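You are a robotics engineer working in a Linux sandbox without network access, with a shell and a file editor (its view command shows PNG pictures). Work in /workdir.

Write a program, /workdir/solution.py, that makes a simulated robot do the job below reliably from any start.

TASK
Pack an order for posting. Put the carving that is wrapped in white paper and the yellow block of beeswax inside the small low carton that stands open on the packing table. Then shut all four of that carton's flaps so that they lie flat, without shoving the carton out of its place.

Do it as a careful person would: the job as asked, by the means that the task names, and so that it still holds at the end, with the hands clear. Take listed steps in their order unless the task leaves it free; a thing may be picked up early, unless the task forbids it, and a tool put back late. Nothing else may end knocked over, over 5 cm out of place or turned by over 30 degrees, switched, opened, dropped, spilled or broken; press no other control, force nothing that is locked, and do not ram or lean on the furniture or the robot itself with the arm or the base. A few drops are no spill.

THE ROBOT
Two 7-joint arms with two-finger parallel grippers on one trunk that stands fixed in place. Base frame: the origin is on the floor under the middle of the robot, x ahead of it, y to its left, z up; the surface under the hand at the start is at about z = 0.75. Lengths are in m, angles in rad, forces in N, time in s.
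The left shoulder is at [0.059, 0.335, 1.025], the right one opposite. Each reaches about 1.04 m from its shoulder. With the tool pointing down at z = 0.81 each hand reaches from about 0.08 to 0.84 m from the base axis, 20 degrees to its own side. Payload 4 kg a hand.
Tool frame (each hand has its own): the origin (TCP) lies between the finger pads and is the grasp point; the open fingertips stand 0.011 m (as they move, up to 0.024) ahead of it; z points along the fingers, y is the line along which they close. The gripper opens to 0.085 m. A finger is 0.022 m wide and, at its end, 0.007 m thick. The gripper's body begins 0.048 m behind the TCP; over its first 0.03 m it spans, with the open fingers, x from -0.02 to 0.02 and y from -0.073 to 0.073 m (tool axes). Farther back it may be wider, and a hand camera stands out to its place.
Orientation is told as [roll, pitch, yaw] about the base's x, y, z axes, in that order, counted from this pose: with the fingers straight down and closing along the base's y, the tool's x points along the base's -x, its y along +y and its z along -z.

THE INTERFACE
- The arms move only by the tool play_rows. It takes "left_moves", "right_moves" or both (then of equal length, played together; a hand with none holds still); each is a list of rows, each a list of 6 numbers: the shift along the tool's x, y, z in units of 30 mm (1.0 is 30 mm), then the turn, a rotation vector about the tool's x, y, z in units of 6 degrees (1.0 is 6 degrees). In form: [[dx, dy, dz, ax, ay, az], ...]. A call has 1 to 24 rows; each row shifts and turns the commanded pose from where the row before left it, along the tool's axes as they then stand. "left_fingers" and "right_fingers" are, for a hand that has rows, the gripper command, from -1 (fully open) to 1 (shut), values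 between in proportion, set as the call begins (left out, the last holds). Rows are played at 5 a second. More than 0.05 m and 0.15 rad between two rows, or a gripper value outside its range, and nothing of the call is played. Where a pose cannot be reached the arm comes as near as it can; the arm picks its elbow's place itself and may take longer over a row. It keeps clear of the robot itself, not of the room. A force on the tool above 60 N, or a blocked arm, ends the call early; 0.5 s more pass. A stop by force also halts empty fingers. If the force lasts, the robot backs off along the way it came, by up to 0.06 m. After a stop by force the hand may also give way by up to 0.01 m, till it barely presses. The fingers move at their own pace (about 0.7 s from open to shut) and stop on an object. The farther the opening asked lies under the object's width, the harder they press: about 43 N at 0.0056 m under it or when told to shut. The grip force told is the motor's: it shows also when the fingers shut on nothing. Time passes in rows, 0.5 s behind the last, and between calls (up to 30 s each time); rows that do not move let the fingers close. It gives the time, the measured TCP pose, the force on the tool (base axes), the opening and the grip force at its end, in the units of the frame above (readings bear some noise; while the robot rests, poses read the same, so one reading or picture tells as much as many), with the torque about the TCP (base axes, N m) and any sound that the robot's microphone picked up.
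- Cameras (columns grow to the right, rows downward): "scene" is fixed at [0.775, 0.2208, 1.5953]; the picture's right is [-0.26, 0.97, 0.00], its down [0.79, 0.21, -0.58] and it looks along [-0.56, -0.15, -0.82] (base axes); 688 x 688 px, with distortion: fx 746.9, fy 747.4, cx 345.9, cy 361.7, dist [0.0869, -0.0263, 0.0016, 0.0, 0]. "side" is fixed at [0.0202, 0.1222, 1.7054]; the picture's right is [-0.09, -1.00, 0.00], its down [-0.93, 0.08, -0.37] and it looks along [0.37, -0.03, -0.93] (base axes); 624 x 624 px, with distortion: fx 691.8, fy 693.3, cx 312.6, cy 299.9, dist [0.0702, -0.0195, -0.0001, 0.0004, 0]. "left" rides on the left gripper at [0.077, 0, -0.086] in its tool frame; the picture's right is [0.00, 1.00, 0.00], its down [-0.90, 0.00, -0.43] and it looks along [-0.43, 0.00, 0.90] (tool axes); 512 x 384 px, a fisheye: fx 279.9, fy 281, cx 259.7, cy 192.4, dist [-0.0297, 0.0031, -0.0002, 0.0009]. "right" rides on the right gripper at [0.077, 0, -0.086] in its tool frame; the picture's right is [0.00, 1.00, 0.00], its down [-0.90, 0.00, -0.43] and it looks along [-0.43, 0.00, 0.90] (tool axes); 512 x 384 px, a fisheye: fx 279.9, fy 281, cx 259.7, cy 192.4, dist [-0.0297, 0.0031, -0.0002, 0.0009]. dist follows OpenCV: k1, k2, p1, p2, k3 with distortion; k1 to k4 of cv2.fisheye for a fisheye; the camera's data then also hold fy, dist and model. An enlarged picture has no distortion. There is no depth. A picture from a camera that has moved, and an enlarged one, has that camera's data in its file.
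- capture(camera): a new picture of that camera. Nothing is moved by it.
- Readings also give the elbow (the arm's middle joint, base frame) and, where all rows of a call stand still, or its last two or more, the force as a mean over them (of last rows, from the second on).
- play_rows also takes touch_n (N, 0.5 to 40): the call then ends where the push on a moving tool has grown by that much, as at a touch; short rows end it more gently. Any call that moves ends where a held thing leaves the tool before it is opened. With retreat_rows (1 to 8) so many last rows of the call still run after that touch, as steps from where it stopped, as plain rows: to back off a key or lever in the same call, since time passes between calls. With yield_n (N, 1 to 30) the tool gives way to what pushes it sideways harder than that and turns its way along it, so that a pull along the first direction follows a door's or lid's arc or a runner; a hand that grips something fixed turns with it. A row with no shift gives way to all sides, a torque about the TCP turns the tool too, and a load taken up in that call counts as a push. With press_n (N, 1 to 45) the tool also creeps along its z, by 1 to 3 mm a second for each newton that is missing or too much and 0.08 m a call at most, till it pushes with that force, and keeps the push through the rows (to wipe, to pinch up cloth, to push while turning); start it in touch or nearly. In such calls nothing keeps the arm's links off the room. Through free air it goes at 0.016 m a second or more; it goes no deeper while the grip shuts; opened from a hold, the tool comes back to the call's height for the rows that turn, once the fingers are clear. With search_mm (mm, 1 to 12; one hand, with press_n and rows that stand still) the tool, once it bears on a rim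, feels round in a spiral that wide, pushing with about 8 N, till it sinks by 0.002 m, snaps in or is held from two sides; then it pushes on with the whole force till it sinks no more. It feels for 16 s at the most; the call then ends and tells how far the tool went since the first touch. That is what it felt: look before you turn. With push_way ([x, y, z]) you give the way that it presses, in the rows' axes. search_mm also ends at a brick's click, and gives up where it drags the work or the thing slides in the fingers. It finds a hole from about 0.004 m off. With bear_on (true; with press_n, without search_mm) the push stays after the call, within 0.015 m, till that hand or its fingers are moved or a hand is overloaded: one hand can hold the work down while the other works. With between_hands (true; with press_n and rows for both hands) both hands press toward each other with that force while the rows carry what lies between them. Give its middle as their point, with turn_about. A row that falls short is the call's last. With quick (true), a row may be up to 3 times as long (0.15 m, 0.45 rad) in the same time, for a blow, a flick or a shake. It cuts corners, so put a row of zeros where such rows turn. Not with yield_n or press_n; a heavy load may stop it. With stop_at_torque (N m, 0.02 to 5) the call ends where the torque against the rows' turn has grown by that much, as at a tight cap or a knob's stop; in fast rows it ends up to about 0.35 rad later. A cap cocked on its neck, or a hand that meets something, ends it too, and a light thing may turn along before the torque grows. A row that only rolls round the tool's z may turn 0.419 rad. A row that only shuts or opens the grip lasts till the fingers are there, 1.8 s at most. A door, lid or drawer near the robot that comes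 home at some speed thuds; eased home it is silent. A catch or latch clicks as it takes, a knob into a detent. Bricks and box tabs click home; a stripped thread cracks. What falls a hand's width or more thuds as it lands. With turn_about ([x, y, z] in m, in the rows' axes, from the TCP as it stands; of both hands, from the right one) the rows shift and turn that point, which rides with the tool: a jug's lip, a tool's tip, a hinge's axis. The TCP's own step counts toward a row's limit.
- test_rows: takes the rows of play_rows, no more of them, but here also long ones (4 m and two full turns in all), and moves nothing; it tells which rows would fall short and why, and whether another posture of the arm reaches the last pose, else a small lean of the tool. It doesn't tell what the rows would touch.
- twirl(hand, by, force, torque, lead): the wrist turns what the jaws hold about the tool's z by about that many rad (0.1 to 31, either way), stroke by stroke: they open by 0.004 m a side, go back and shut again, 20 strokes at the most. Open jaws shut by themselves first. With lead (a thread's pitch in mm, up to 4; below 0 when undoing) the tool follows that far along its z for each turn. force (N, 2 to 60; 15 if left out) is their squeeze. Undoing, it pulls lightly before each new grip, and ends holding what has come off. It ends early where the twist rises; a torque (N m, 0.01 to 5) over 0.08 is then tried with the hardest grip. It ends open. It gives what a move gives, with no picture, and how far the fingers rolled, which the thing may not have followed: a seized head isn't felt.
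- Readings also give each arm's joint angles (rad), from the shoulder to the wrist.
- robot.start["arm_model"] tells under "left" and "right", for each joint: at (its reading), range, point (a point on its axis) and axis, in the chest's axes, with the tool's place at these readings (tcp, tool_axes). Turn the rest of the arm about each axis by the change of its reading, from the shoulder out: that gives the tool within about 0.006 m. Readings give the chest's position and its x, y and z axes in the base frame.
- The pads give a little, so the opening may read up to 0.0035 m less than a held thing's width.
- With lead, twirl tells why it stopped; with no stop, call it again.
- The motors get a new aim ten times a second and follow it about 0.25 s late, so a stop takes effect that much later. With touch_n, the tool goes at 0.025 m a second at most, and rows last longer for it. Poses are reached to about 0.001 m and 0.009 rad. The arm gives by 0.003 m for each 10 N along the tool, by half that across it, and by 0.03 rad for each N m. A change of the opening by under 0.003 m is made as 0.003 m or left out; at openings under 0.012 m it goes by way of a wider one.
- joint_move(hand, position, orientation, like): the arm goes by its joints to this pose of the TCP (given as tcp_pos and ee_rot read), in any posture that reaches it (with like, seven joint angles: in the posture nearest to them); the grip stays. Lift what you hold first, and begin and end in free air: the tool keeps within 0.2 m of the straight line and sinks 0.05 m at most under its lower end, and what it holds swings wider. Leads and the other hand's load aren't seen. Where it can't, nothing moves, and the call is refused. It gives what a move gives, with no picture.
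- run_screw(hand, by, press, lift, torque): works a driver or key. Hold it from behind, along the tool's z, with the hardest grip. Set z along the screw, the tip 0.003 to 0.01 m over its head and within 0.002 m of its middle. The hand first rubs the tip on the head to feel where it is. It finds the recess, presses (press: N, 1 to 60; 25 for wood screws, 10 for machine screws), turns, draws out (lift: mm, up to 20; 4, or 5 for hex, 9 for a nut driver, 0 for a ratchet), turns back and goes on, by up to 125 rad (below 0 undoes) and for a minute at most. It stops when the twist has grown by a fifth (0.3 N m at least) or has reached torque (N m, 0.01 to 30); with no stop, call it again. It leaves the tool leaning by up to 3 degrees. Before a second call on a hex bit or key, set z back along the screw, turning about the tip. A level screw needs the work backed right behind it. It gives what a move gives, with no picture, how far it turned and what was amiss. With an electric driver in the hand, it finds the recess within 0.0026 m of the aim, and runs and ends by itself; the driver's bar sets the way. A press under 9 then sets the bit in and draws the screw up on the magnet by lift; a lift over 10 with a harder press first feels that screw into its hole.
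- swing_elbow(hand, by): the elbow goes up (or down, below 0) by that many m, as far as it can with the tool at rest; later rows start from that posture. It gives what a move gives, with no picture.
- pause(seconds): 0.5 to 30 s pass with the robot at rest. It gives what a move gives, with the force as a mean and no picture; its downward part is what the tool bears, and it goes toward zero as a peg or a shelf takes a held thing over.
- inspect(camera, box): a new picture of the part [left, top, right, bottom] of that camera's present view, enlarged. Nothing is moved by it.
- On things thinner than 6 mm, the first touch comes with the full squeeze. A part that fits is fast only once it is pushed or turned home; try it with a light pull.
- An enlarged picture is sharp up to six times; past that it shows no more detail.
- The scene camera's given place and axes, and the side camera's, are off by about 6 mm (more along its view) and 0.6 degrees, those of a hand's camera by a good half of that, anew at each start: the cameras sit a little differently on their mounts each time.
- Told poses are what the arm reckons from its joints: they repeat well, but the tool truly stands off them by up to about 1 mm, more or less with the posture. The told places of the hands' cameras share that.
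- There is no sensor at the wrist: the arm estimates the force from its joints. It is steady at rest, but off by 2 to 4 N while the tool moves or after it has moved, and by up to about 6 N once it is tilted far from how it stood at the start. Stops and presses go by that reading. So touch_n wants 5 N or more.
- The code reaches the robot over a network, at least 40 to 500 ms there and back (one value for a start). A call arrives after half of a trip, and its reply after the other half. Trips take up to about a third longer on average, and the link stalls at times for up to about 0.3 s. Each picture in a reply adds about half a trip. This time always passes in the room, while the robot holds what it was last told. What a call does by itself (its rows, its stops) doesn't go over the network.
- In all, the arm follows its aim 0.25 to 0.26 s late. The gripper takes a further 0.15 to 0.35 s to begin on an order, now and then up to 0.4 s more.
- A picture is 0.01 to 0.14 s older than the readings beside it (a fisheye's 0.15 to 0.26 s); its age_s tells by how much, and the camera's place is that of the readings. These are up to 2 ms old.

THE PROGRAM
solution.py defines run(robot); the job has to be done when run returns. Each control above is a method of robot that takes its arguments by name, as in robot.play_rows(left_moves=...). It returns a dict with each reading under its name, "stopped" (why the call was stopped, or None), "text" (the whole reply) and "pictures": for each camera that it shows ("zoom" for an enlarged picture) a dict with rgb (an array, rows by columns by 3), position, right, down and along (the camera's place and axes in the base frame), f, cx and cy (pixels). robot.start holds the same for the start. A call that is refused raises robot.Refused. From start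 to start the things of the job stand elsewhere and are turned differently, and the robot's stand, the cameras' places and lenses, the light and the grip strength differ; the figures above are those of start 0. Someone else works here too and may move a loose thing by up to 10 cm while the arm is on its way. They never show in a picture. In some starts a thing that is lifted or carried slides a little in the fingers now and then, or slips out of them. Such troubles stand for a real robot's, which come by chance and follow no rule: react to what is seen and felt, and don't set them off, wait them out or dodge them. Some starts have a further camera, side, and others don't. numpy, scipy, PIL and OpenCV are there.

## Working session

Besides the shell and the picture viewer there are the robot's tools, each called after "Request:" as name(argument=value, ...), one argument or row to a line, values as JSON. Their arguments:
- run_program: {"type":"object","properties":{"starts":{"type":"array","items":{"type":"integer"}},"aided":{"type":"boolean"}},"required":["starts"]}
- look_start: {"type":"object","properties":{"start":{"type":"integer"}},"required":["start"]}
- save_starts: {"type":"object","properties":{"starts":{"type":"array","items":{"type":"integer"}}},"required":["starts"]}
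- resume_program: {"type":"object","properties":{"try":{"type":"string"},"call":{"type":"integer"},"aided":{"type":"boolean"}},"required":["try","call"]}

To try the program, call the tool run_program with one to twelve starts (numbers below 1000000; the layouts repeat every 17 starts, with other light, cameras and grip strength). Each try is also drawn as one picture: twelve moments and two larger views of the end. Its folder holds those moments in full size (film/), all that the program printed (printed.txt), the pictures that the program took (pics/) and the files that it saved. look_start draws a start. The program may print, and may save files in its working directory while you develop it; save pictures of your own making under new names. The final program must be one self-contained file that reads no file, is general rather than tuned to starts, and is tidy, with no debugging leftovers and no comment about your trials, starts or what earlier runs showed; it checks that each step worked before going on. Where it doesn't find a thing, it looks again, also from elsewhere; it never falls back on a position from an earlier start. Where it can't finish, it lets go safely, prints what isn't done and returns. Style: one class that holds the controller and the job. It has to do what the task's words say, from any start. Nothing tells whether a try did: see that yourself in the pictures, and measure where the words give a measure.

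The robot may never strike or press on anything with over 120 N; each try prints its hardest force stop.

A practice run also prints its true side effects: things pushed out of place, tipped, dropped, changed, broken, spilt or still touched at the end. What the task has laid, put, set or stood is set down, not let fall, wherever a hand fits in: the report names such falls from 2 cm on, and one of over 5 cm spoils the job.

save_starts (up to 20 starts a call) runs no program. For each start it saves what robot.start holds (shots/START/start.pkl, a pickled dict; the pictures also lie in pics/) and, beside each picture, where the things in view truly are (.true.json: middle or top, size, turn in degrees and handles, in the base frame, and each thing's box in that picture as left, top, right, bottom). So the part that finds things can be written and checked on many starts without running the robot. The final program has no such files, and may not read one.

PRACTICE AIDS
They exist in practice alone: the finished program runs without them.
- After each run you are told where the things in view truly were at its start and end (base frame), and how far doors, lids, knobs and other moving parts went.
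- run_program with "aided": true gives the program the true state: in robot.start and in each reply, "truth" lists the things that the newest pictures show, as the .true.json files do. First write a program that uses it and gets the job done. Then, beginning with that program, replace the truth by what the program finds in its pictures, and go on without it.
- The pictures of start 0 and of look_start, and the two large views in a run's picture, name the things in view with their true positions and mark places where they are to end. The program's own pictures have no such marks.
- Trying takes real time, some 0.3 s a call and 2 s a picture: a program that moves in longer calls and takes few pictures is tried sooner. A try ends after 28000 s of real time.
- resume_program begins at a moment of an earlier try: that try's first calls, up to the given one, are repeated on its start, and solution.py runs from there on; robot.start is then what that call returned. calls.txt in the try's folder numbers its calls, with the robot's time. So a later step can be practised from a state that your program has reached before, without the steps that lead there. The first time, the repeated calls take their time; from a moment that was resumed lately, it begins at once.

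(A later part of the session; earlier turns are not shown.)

View /workdir/dev/t.png

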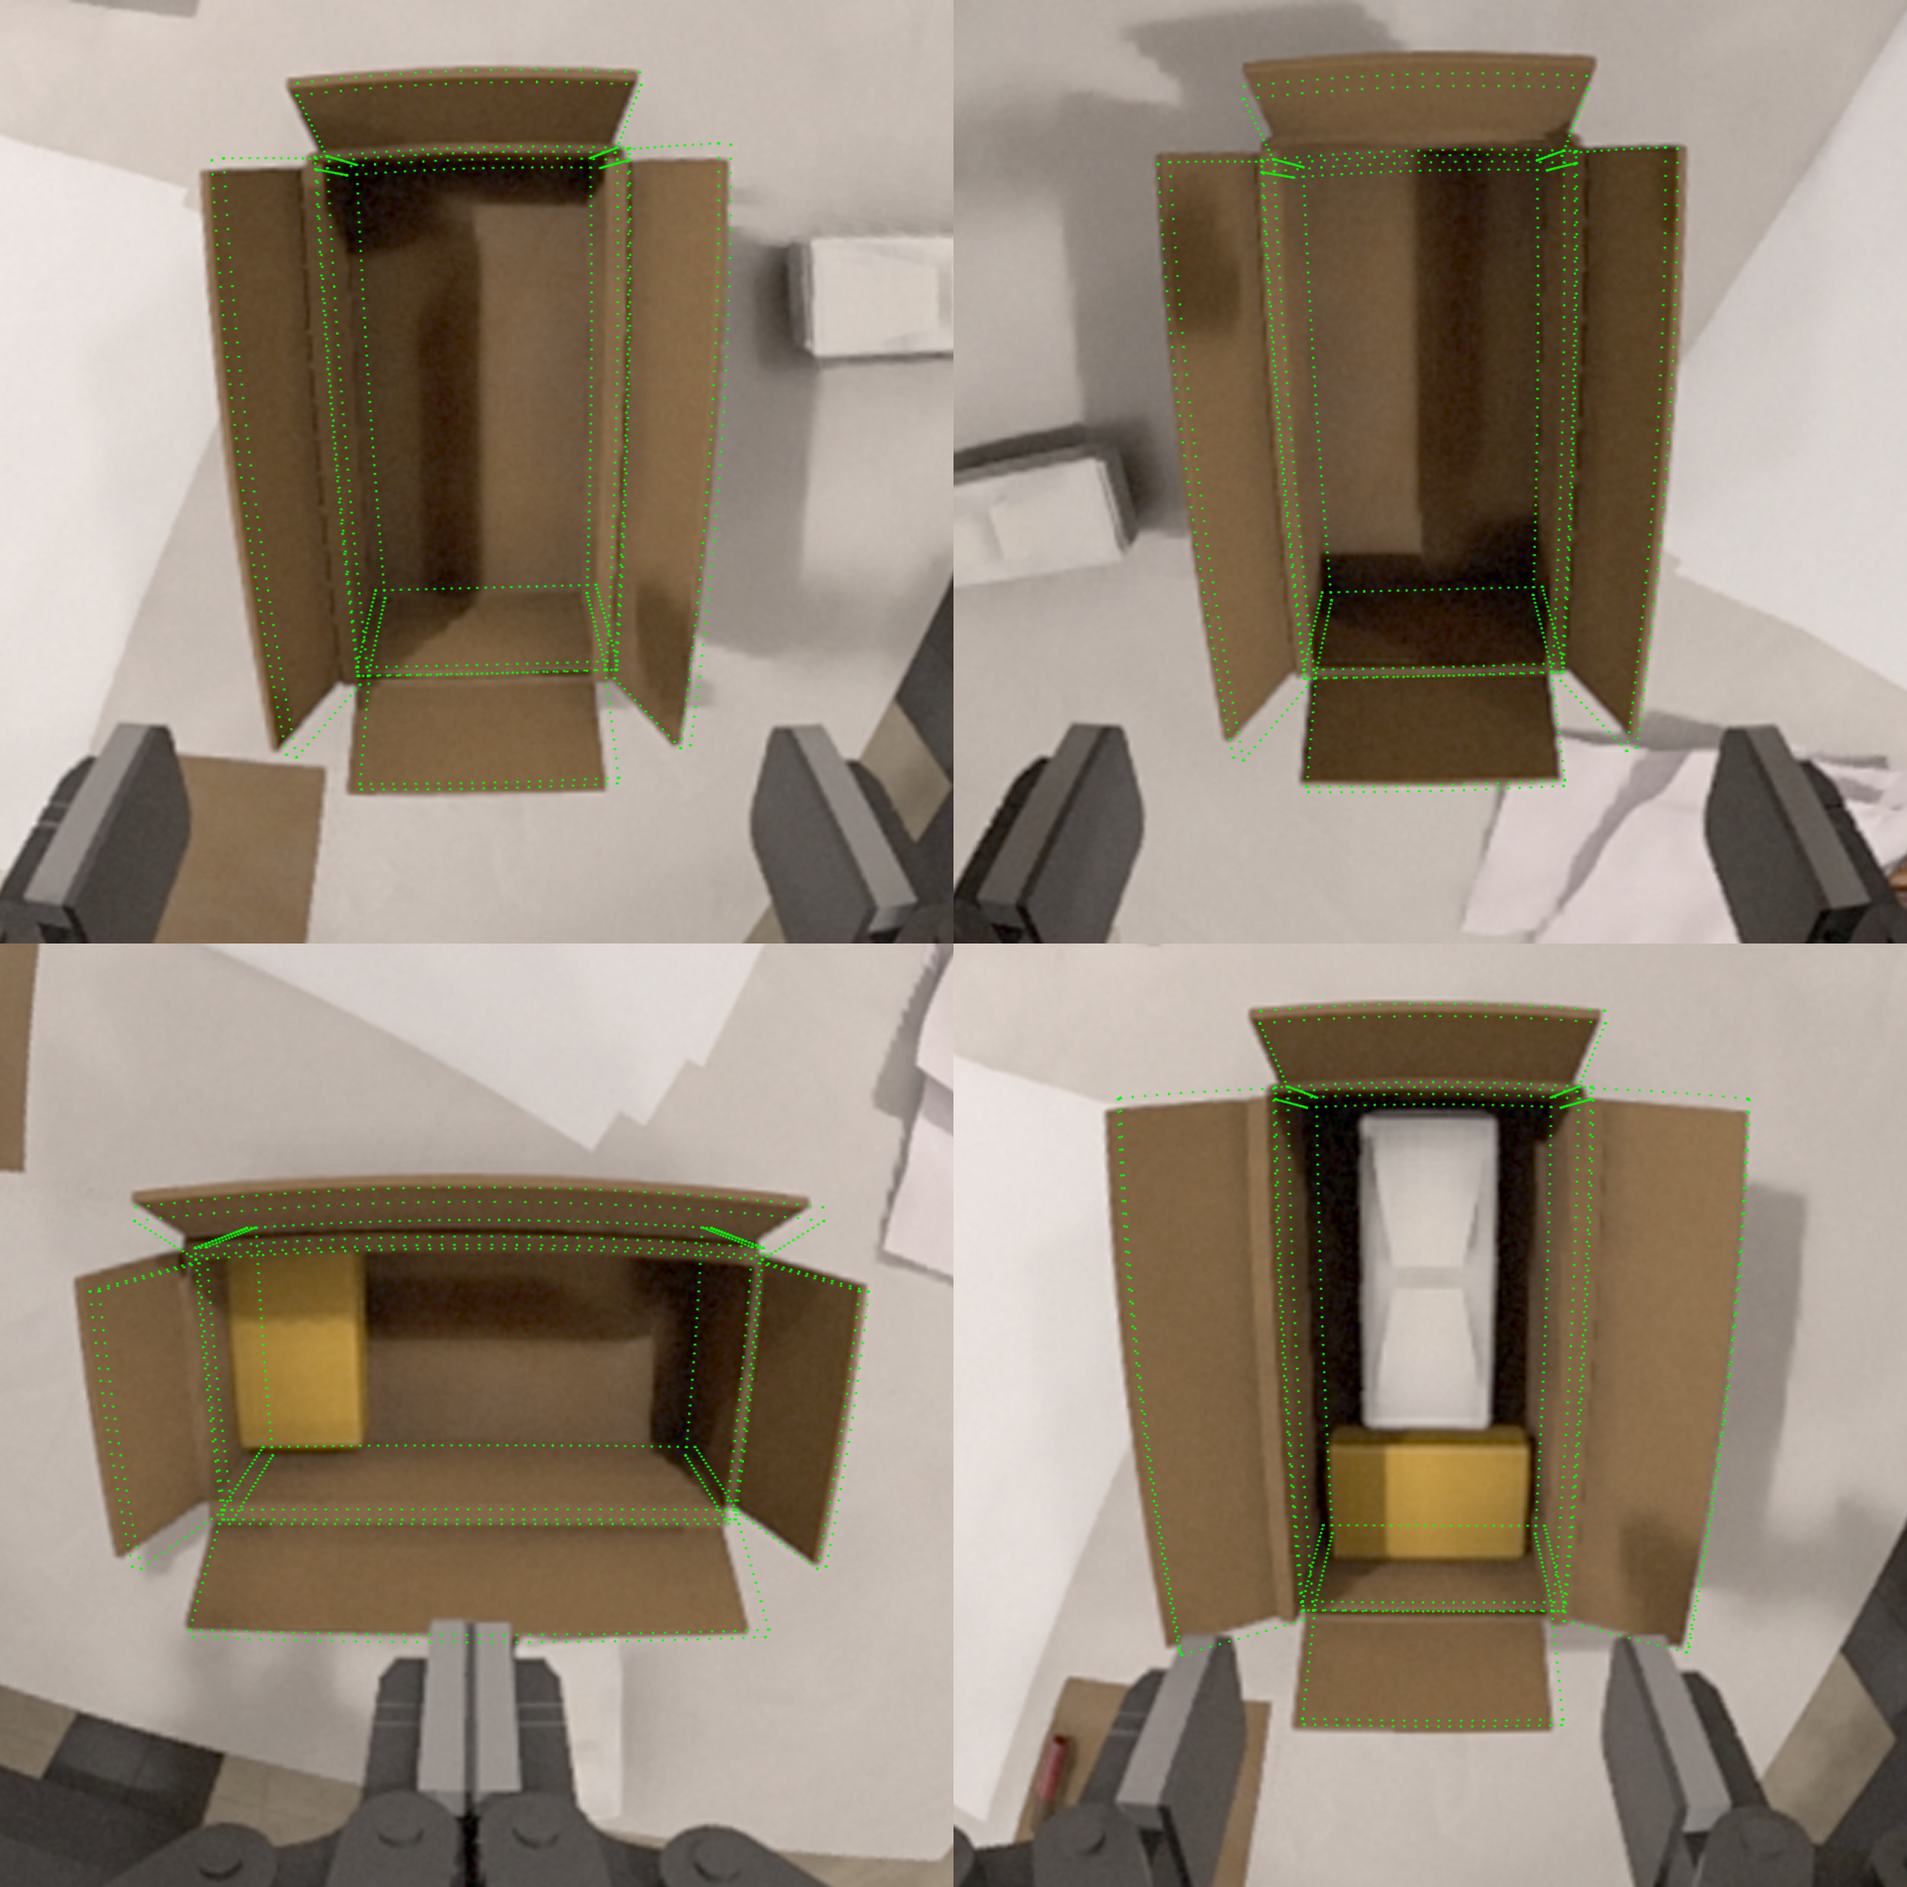

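```bash
cd /workdir; ls; ls dev runs; cat dev/aided.py
```

```text
dev
pics
runs
shots
solution.py
start0
dev:
aided.py
base.py
m1.png
m2.png
m3.png
mont.py
ov.py
show.py
summ.py
t.png
t2.png
tile.py
vis.py

runs:
002_start0
003_start0
004_start0
005_start1
006_start1
006_start2
006_start3
006_start4
006_start5
006_start6
007_start1
007_start12
007_start13
007_start15
import pickle
_out=open('notes.txt','w')
def print(*a): _out.write(' '.join(map(str,a))+'\n'); _out.flush()
import numpy as np
from scipy.spatial.transform import Rotation as Rot
UP=np.array([0,0,1.]); R0=np.diag([-1.,1.,-1.]); SIDE={'left':1,'right':-1}
def wrap(a,per=2*np.pi): return (a+per/2)%per-per/2
def unit(a): return np.array([np.cos(a),np.sin(a),0.])
def rotv(v): return Rot.from_rotvec(v).as_matrix()
def axes(yaw,lean): return rotv(lean)@rotv(yaw*UP)@R0
def lean_to(z):
    c=np.cross(-UP,z); n=np.linalg.norm(c)
    return c/max(n,1e-9)*np.arctan2(n,-z[2])
NAMES={'wax':'beeswax block','parcel':'carving wrapped in paper','carton':'flat table carton'}
class A:
    def __init__(s,robot):
        s.r=robot; s.last=robot.start; s.truth={}; s.log=[]; s.note(robot.start,'start')
        s.aim={h:s.pose(h) for h in SIDE}
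    def note(s,o,tag=None):
        if 'left_tcp_pos' in o: s.last=o
        for t in o.get('truth') or []: s.truth[t['name']+('_top' if 'top' in t else '')]=t
        for c,p in o.get('pictures',{}).items():
            s.log.append(dict(tag=tag,cam=c,pic=p,truth=dict(s.truth),seen=[t['name'] for t in o.get('truth') or []],read={k:v for k,v in s.last.items() if k not in('pictures','truth','text','arm_model')}))
        return o
    def pose(s,h):
        R=Rot.from_euler('xyz',s.last[h+'_ee_rot']).as_matrix()@R0
        lean=lean_to(R[:,2]); F=rotv(-lean)@R@R0
        return np.array(s.last[h+'_tcp_pos']),np.arctan2(F[1,0],F[0,0]),lean
    def shoulder(s,h): return np.array([0.06,0.33*SIDE[h],1.025])
    def azim(s,h,p): d=p-s.shoulder(h); return np.arctan2(d[1],d[0])
    def wrist_turn(s,h,p,yaw):
        p0,y0,_=s.pose(h)
        return wrap(s.last[h+'_joint angles'][6]-SIDE[h]*(yaw-y0-s.azim(h,p)+s.azim(h,p0)))
    def stretch(s,h,p): return np.linalg.norm(p+0.31*UP-s.shoulder(h))
    def go(s,h,way,fingers=None,step=0.04,touch=None):
        p,yaw,lean=s.aim[h]; rows=[]; q7=s.last[h+'_joint angles'][6]
        for w in way:
            q=np.array(w[0],float); l2=w[2] if len(w)>2 else np.zeros(3)
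            dy=wrap(w[1]-yaw); n7=q7-SIDE[h]*(dy-s.azim(h,q)+s.azim(h,p))
            if abs(dy)>0.3 and abs(n7)>np.pi: dy+=SIDE[h]*2*np.pi*np.sign(n7); n7=wrap(n7)
            q7=n7
            n=max(1,int(np.ceil(max(np.linalg.norm(q-p)/step,(abs(dy)+np.linalg.norm(l2-lean))/0.14))))
            for i in range(n):
                Ra=axes(yaw+dy*i/n,lean+(l2-lean)*i/n); Rb=axes(yaw+dy*(i+1)/n,lean+(l2-lean)*(i+1)/n)
                rows.append(np.r_[Ra.T@(q-p)/n/0.03,Rot.from_matrix(Ra.T@Rb).as_rotvec()/np.radians(6)].tolist())
            p,yaw,lean=q,yaw+dy,l2
        for i in range(0,len(rows),24):
            a={h+'_moves':rows[i:i+24]}
            if fingers is not None: a[h+'_fingers']=fingers
            if touch: a['touch_n']=touch
            o=s.note(s.r.play_rows(**a))
            if o['stopped']: print('  STOP',o['stopped'][:70]); break
        mp,my,ml=s.pose(h); e=mp-p; ea=wrap(my-yaw); el=ml-lean
        extra=[l for l in o['text'].split('\n') if not l.startswith(('t:','left_','right_','chest','left joints','right joints'))]
        if extra and not o['stopped']: print('  TEXT',extra)
        bad=o['stopped'] or np.linalg.norm(e)>0.003 or abs(ea)+np.linalg.norm(el)>0.025
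        if bad: print('  OFF',h,np.round(p,3),np.round(e*1000,1),round(ea,3),np.round(el,3),o[h+'_joint angles'])
        s.errs.append(np.r_[e*1000,ea*1000,el[:2]*1000]) if not bad else None
        k=1 if bad else 0.4
        s.aim[h]=(p+k*e,yaw+k*ea,lean+k*el)
        return o
    errs=[]
    def grip(s,h,f):
        o=s.note(s.r.play_rows(**{h+'_moves':[[0]*6],h+'_fingers':f})); return o
    def cap(s,c,tag):
        s.note(s.r.capture(camera=c),tag)
        print('%5.1f %-12s'%(s.last['t'],tag),c,[(s.truth[n]['centre'],s.truth[n]['yaw'],s.truth[n]['tilt']) for n in NAMES.values()],[s.truth.get('flat table carton %s flap'%k,{}).get('now') for k in('first short','second short','front long','back long')],(s.last[c+'_tcp_pos'],s.last[c+'_width'],s.last[c+'_joint angles'][6]) if c in SIDE else '')
    def where(s,k):
        t=s.truth[NAMES[k]]; return np.array(t['centre'][:2]+[0.]),np.radians(t['yaw'])
    def best(s,h,p,yaws): return min(yaws,key=lambda y:abs(s.wrist_turn(h,p,y)))
    def view(s,h,p,yaw,z=1.0):
        w=p+(z+0.31)*UP; d=w-s.shoulder(h); r=np.sqrt(0.70**2-d[2]**2)
        if np.hypot(*d[:2])>r: w[:2]=s.shoulder(h)[:2]+d[:2]*r/np.hypot(*d[:2])
        zt=p+0.83*UP-w; zt/=np.linalg.norm(zt)
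        return w+0.31*zt,yaw,lean_to(zt)
    def park(s,h): s.go(h,[(np.array([0.36,0.48*SIDE[h],1.08]),np.pi+0.4*SIDE[h])])
    def calib(s,h):
        c,a=s.where('carton'); az=s.azim(h,c)
        for k in(-1,1):
            s.go(h,[s.view(h,c,az+np.pi+k*np.pi/2)],fingers=-1); s.cap(h,'calib')
    def pick(s,h,k,z,q,yaws):
        for _ in range(7):
            p,a=s.where(k); y=s.best(h,p,[a,a+np.pi])
            s.go(h,[s.view(h,p,y,0.95)],fingers=-1); s.cap(h,'hover_'+k)
            if np.linalg.norm(s.where(k)[0]-p)>0.005: print('  MOVED'); continue
            s.go(h,[(p+0.92*UP,y),(p+0.83*UP,y)],fingers=-0.75); s.cap(h,'near_'+k)
            if np.linalg.norm(s.where(k)[0]-p)>0.005: print('  MOVED'); s.go(h,[(p+0.93*UP,y)]); continue
            s.go(h,[(p+z*UP,y)],touch=10); s.cap(h,'around_'+k); s.grip(h,1); s.cap(h,'grip_'+k)
            s.go(h,[(p+0.925*UP,y)]); s.cap(h,'lift_'+k)
            if s.last[h+'_width']<0.045: print('  LOST'); continue
            y=s.best(h,q,yaws)
            s.go(h,[(q+0.925*UP,y)]); s.cap(h,'over_'+k)
            if s.last[h+'_width']<0.045: print('  LOST'); continue
            s.go(h,[(q+0.875*UP,y)]); s.cap(h,'mouth_'+k)
            return y
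    def job(s):
        for h in SIDE:
            s.go(h,[(np.array([0.50,0.25*SIDE[h],1.10]),np.pi)]); s.cap(h,'survey'); s.park(h)
        s.cap('scene','parked')
        c,a=s.where('carton')
        h='left' if s.stretch('left',c+0.93*UP)<0.73 else 'right'
        s.calib(h)
        c,a=s.where('carton'); u=unit(a)
        if u@(c-s.shoulder(h))>0: u=-u
        q=c+0.027*u; y=s.pick(h,'wax',0.779,q,[a+np.pi/2,a-np.pi/2])
        s.go(h,[(q+0.783*UP,y)],touch=10); s.cap(h,'low_wax'); s.grip(h,-0.35)
        s.go(h,[(q+0.84*UP,y)]); s.grip(h,1)
        s.go(h,[(c-0.014*u+0.84*UP,y),(c-0.014*u+0.793*UP,y)],step=0.015)
        s.go(h,[(c+0.031*u+0.793*UP,y)],step=0.005)
        s.go(h,[(c+0.02*u+0.80*UP,y),(c+0.02*u+0.93*UP,y),s.view(h,c,y)],fingers=1); s.cap(h,'in_wax')
        if h=='left': s.park(h); h='right'; s.calib(h)
        c,a=s.where('carton'); q=c-0.025*u; y=s.pick(h,'parcel',0.786,q,[a,a+np.pi])
        s.go(h,[(q+0.803*UP,y)],touch=10); s.cap(h,'low_parcel'); s.grip(h,-0.3)
        s.go(h,[(q+0.93*UP,y),s.view(h,c,y)]); s.cap(h,'in_parcel')
        s.grip(h,1)
        v=np.cross(UP,u)
        for d,half,hz,b0 in ((u,0.095,0.818,125),(-u,0.095,0.818,125),(v,0.05,0.823,170),(-v,0.05,0.823,170)):
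            c,a=s.where('carton')
            th=0.011 if half>0.07 else 0.007
            def at(o,z): return (c+(half+o+th)*d+(hz+z+0.024)*UP,y)
            arc=[at(-0.049*np.cos(b)+0.002,0.049*np.sin(b)-0.014) for b in np.radians(np.arange(b0,89,-10))]
            arc+=[at(-0.036*np.cos(b)+0.002*np.sin(b),0.036*np.sin(b)+0.002*np.cos(b)) for b in np.radians(np.arange(80,9,-10))]
            b=np.radians(b0); o=-0.049*np.cos(b)+0.01
            s.go(h,[at(o,0.07),at(o,0.049*np.sin(b)-0.018)])
            s.go(h,arc,step=0.012)
            o=s.go(h,[at(-0.036,-0.005)],touch=8,step=0.004); print('   press',o[h+'_tcp_pos'][2]-0.024-hz,o[h+'_force'])
            s.go(h,[at(-0.036,0.07)])
            s.go(h,[s.view(h,c,y)]); s.cap(h,'flaps')
        s.park(h); s.cap('scene','end')
        print('err rms',np.sqrt(np.mean(np.square(s.errs),0)).round(2))
def run(robot):
    a=A(robot)
    try: a.job()
    finally: pickle.dump(a.log,open('log.pkl','wb'))
```

```bash
cd /workdir; cat dev/vis.py dev/ov.py dev/show.py dev/tile.py; cat shots/0/pics/000_scene.true.json | head -c 5000
```

```text
import cv2
import numpy as np
from scipy.spatial.transform import Rotation
UP = np.array([0.0, 0.0, 1.0])
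G=dict(half_l=0.095,half_w=0.05,wall=0.004,rim=0.066,flap=0.048,card=0.004,short_w=0.045,long_w=0.094)
def turn(v): return Rotation.from_rotvec(v).as_matrix()
def unit(a): return np.array([np.cos(a), np.sin(a), 0.0])
def project(view, pts, mount=np.zeros(6)):
    ax=np.array([view['right'],view['down'],view['along']])
    c=(pts-view['position'])@ax.T@turn(mount[3:]).T+mount[:3]
    xy=c[...,:2]/np.maximum(c[...,2:],1e-3)
    r=np.maximum(np.linalg.norm(xy,axis=-1,keepdims=True),1e-9)
    k=view.get('dist',np.zeros(5))
    if view.get('model')=='fisheye':
        t=np.arctan(r); xy=xy*t*np.polyval([k[3],k[2],k[1],k[0],1],t*t)/r
    else:
        r=np.minimum(r,1); xy=xy*np.polyval([k[4],k[1],k[0],1],r*r)+2*xy*(xy@[k[3],k[2]])[...,None]+r*r*[k[3],k[2]]
    return xy*[view['f'],view.get('fy',view['f'])]+[view['cx'],view['cy']]
def carton_boxes(fl,G=G):
    B=[]
    for i,b in enumerate(fl):
        o=unit([0,np.pi,-np.pi/2,np.pi/2][i]); t=np.cross(UP,o)
        half,w,z=(G['half_l'],G['short_w'],0.068) if i<2 else (G['half_w'],G['long_w'],0.073)
        d=-np.cos(b)*o+np.sin(b)*UP
        B.append((half*o+z*UP+d*G['flap']/2,np.array([d,t,np.cross(d,t)]).T,np.array([G['flap']/2,w,G['card']/2])))
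    for i in range(4):
        o=unit([0,np.pi,-np.pi/2,np.pi/2][i]); t=np.cross(UP,o)
        half,w=(G['half_l'],G['half_w']) if i<2 else (G['half_w'],G['half_l'])
        B.append(((half-G['wall']/2)*o+G['rim']/2*UP,np.array([UP,t,np.cross(UP,t)]).T,np.array([G['rim']/2,w,G['wall']/2])))
    return B
def box_edges(b):
    c,R,h=b; E=[]
    for k in range(3):
        i,j=(k+1)%3,(k+2)%3
        for si in(-1,1):
            for sj in(-1,1):
                m=c+si*h[i]*R[:,i]+sj*h[j]*R[:,j]; E.append((m-h[k]*R[:,k],m+h[k]*R[:,k],si*R[:,i],sj*R[:,j]))
    return E
def draw(view,boxes,R,p,scale=3,mount=np.zeros(6),im=None,col=(0,255,0),gamma=1.0):
    if im is None: im=cv2.resize(((view['rgb'][:,:,::-1]/255.)**gamma*255).astype(np.uint8),None,fx=scale,fy=scale,interpolation=cv2.INTER_CUBIC)
    for b in boxes:
        for a,e,n1,n2 in box_edges(b):
            eye=R.T@(view['position']-p)-a
            if eye@n1<0 and eye@n2<0: continue
            P=np.linspace(a,e,int(np.linalg.norm(a-e)/0.004)+2)@R.T+p
            for q in (project(view,P,mount)+0.5)*scale-0.5: cv2.circle(im,(int(q[0]*16),int(q[1]*16)),10,col,-1,cv2.LINE_AA,4)
    return im
import sys,pickle; sys.path.insert(0,'dev')
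from vis import *
L=pickle.load(open('runs/007_start12/log.pkl','rb'))
print([(i,e['tag']) for i,e in enumerate(L)])
ims=[]
for e in [x for x in L if x['tag'] in('calib','in_wax','in_parcel')][:4]:
    t=e['truth']['flat table carton']; p=np.array(t['centre'][:2]+[0.75]); R=turn(np.radians(t['yaw'])*UP)
    fl=np.radians([e['truth']['flat table carton %s flap'%k]['now'] for k in('second short','first short','front long','back long')])
    ims.append(draw(e['pic'],carton_boxes(fl),R,p,gamma=0.6)[0:950,300:1260])
cv2.imwrite('dev/t.png',np.vstack([np.hstack(ims[:2]),np.hstack(ims[2:])]))
import sys,pickle,cv2,numpy as np,re
out,n,w,pat=sys.argv[1],int(sys.argv[2]),int(sys.argv[3]),sys.argv[4]
ims=[]
for r in sys.argv[5:]:
    for i,e in enumerate(pickle.load(open(r+'/log.pkl','rb'))):
        if not re.search(pat,e['tag']+' '+e['cam']): continue
        im=e['pic']['rgb'][:,:,::-1]; im=cv2.resize(im,(w,w*3//4),interpolation=cv2.INTER_AREA)
        cv2.putText(im,f"{r.split('/')[-1]} {i} {e['tag']}",(5,16),0,0.5,(0,0,255),1); ims.append(im)
while len(ims)%n: ims.append(np.zeros_like(ims[0]))
cv2.imwrite(out,np.vstack([np.hstack(ims[k:k+n]) for k in range(0,len(ims),n)]))
import sys,cv2,numpy as np,os
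out=sys.argv[1]; n=int(sys.argv[2]); w=int(sys.argv[3]); ims=[]
for f in sys.argv[4:]:
    im=cv2.imread(f); im=cv2.resize(im,(w,int(w*im.shape[0]/im.shape[1])),interpolation=cv2.INTER_AREA if w<im.shape[1] else cv2.INTER_CUBIC)
    cv2.putText(im,'/'.join(f.split('/')[-3::2])[-34:],(5,16),0,0.5,(0,0,255),1); ims.append(im)
rows=[]
for k in range(0,len(ims),n):
    r=ims[k:k+n]; h=max(i.shape[0] for i in r)
    r=[np.pad(i,((0,h-i.shape[0]),(0,0),(0,0))) for i in r]
    while len(r)<n: r.append(np.zeros_like(r[0]))
    rows.append(np.hstack(r))
cv2.imwrite(out,np.vstack(rows))
{"time_s": 0.0, "things": [{"name": "carving wrapped in paper", "centre": [0.299, -0.065, 0.766], "size": [0.12, 0.05, 0.032], "yaw": 88.0, "tilt": 0, "foot_top_z": [0.75, 0.782], "box": [177, 364, 275, 419]}, {"name": "flat table carton", "top": [0.425, 0.07, 0.753], "size": [0.18, 0.09], "yaw": -3.0}, {"name": "beeswax block", "centre": [0.438, 0.402, 0.762], "size": [0.08, 0.05, 0.025], "yaw": 38.0, "tilt": 0, "foot_top_z": [0.75, 0.775], "box": [535, 543, 618, 632]}, {"name": "flat table carton first short flap", "centre": [0.322, 0.075, 0.841], "handles": [[0.316, 0.075, 0.856]], "moves": "turns", "axis": [-0.05, -1.0, 0.0], "pivot": [0.33, 0.075, 0.818], "now": 110.0, "shut_open": [0.0, 110.0], "box": [285, 374, 360, 425]}, {"name": "flat table carton second short flap", "centre": [0.528, 0.065, 0.841], "handles": [[0.534, 0.065, 0.856]], "moves": "turns", "axis": [0.05, 1.0, 0.0], "pivot": [0.52, 0.065, 0.818], "now": 110.0, "shut_open": [0.0, 110.0], "box": [213, 545, 303, 575]}, {"name": "flat table carton front long flap", "centre": [0.422, 0.012, 0.846], "handles": [[0.422, 0.006, 0.861]], "moves": "turns", "axis": [1.0, -0.05, 0.0], "pivot": [0.423, 0.02, 0.823], "now": 110.0, "shut_open":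 [0.0, 110.0], "box": [200, 382, 286, 543]}, {"name": "flat table carton back long flap", "centre": [0.428, 0.128, 0.846], "handles": [[0.428, 0.134, 0.861]], "moves": "turns", "axis": [-1.0, 0.05, 0.0], "pivot": [0.427, 0.12, 0.823], "now": 110.0, "shut_open": [0.0, 110.0], "box": [302, 412, 373, 568]}, {"name": "tall table carton first short flap", "centre": [0.62, 0.287, 0.894], "handles": [[0.63, 0.306, 0.894]], "moves": "turns", "axis": [0.88, -0.48, 0.0], "pivot": [0.605, 0.26, 0.894], "now": -0.0, "shut_open": [0.0, 110.0], "box": [391, 627, 491, 729]}, {"name": "tall table carton back long flap", "centre": [0.613, 0.341, 0.899], "handles": [[0.632, 0.331, 0.899]], "moves": "turns", "axis": [-0.48, -0.88, 0.0], "pivot": [0.586, 0.356, 0.899], "now": -0.0, "shut_open": [0.0, 110.0], "box": [440, 624, 602, 731]}, {"name": "tall table carton front long flap", "centre": [0.669, 0.311, 0.899], "handles": [[0.65, 0.321, 0.899]], "moves": "turns", "axis": [0.48, 0.88, 0.0], "pivot": [0.696, 0.296, 0.899], "now": -0.0, "shut_open": [0.0, 110.0], "box": [400, 682, 486, 729]}, {"name": "tall table carton second short flap", "centre": [0.662, 0.365, 0.894], "handles": [[0.652, 0.346, 0.894]], "moves": "turns", "axis": [-0.88, 0.48, 0.0], "pivot": [0.677, 0.392, 0.894], "now": -0.0, "shut_open": [0.0, 110.0]}, {"name": "tall table carton", "centre": [0.641, 0.326, 0.821], "size": [0.15, 0.125, 0.142], "yaw": 61.0, "tilt": 0, "foot_top_z": [0.75, 0.892]}, {"name": "flat table carton", "centre": [0.425, 0.07, 0.783], "size": [0.19, 0.1, 0.066], "yaw": -3.0, "tilt": 0, "foot_top_z": [0.75, 0.816], "box": [222, 407, 352, 594]}, {"name": "dark red pen", "centre": [0.627, 0.113, 0.757], "size": [0.1, 0.012, 0.013], "yaw": 78.0, "tilt": 9, "foot_top_z": [0.749, 0.764], "box": [235,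 663, 321, 717]}]}
```

```bash
cd /workdir; python dev/tile.py dev/t.png 4 480 $(for i in 0 1 2 3 4 5 6 7 8 9 10 11; do echo shots/$i/pics/000_scene.png; done); python dev/show.py dev/t2.png 4 480 'survey|calib' runs/007_start1 runs/007_start13 runs/007_start15; ls shots/0/pics
```

```text
000_left.json
000_left.png
000_left.true.json
000_right.json
000_right.png
000_right.true.json
000_scene.json
000_scene.png
000_scene.true.json
000_side.json
000_side.png
000_side.true.json
```

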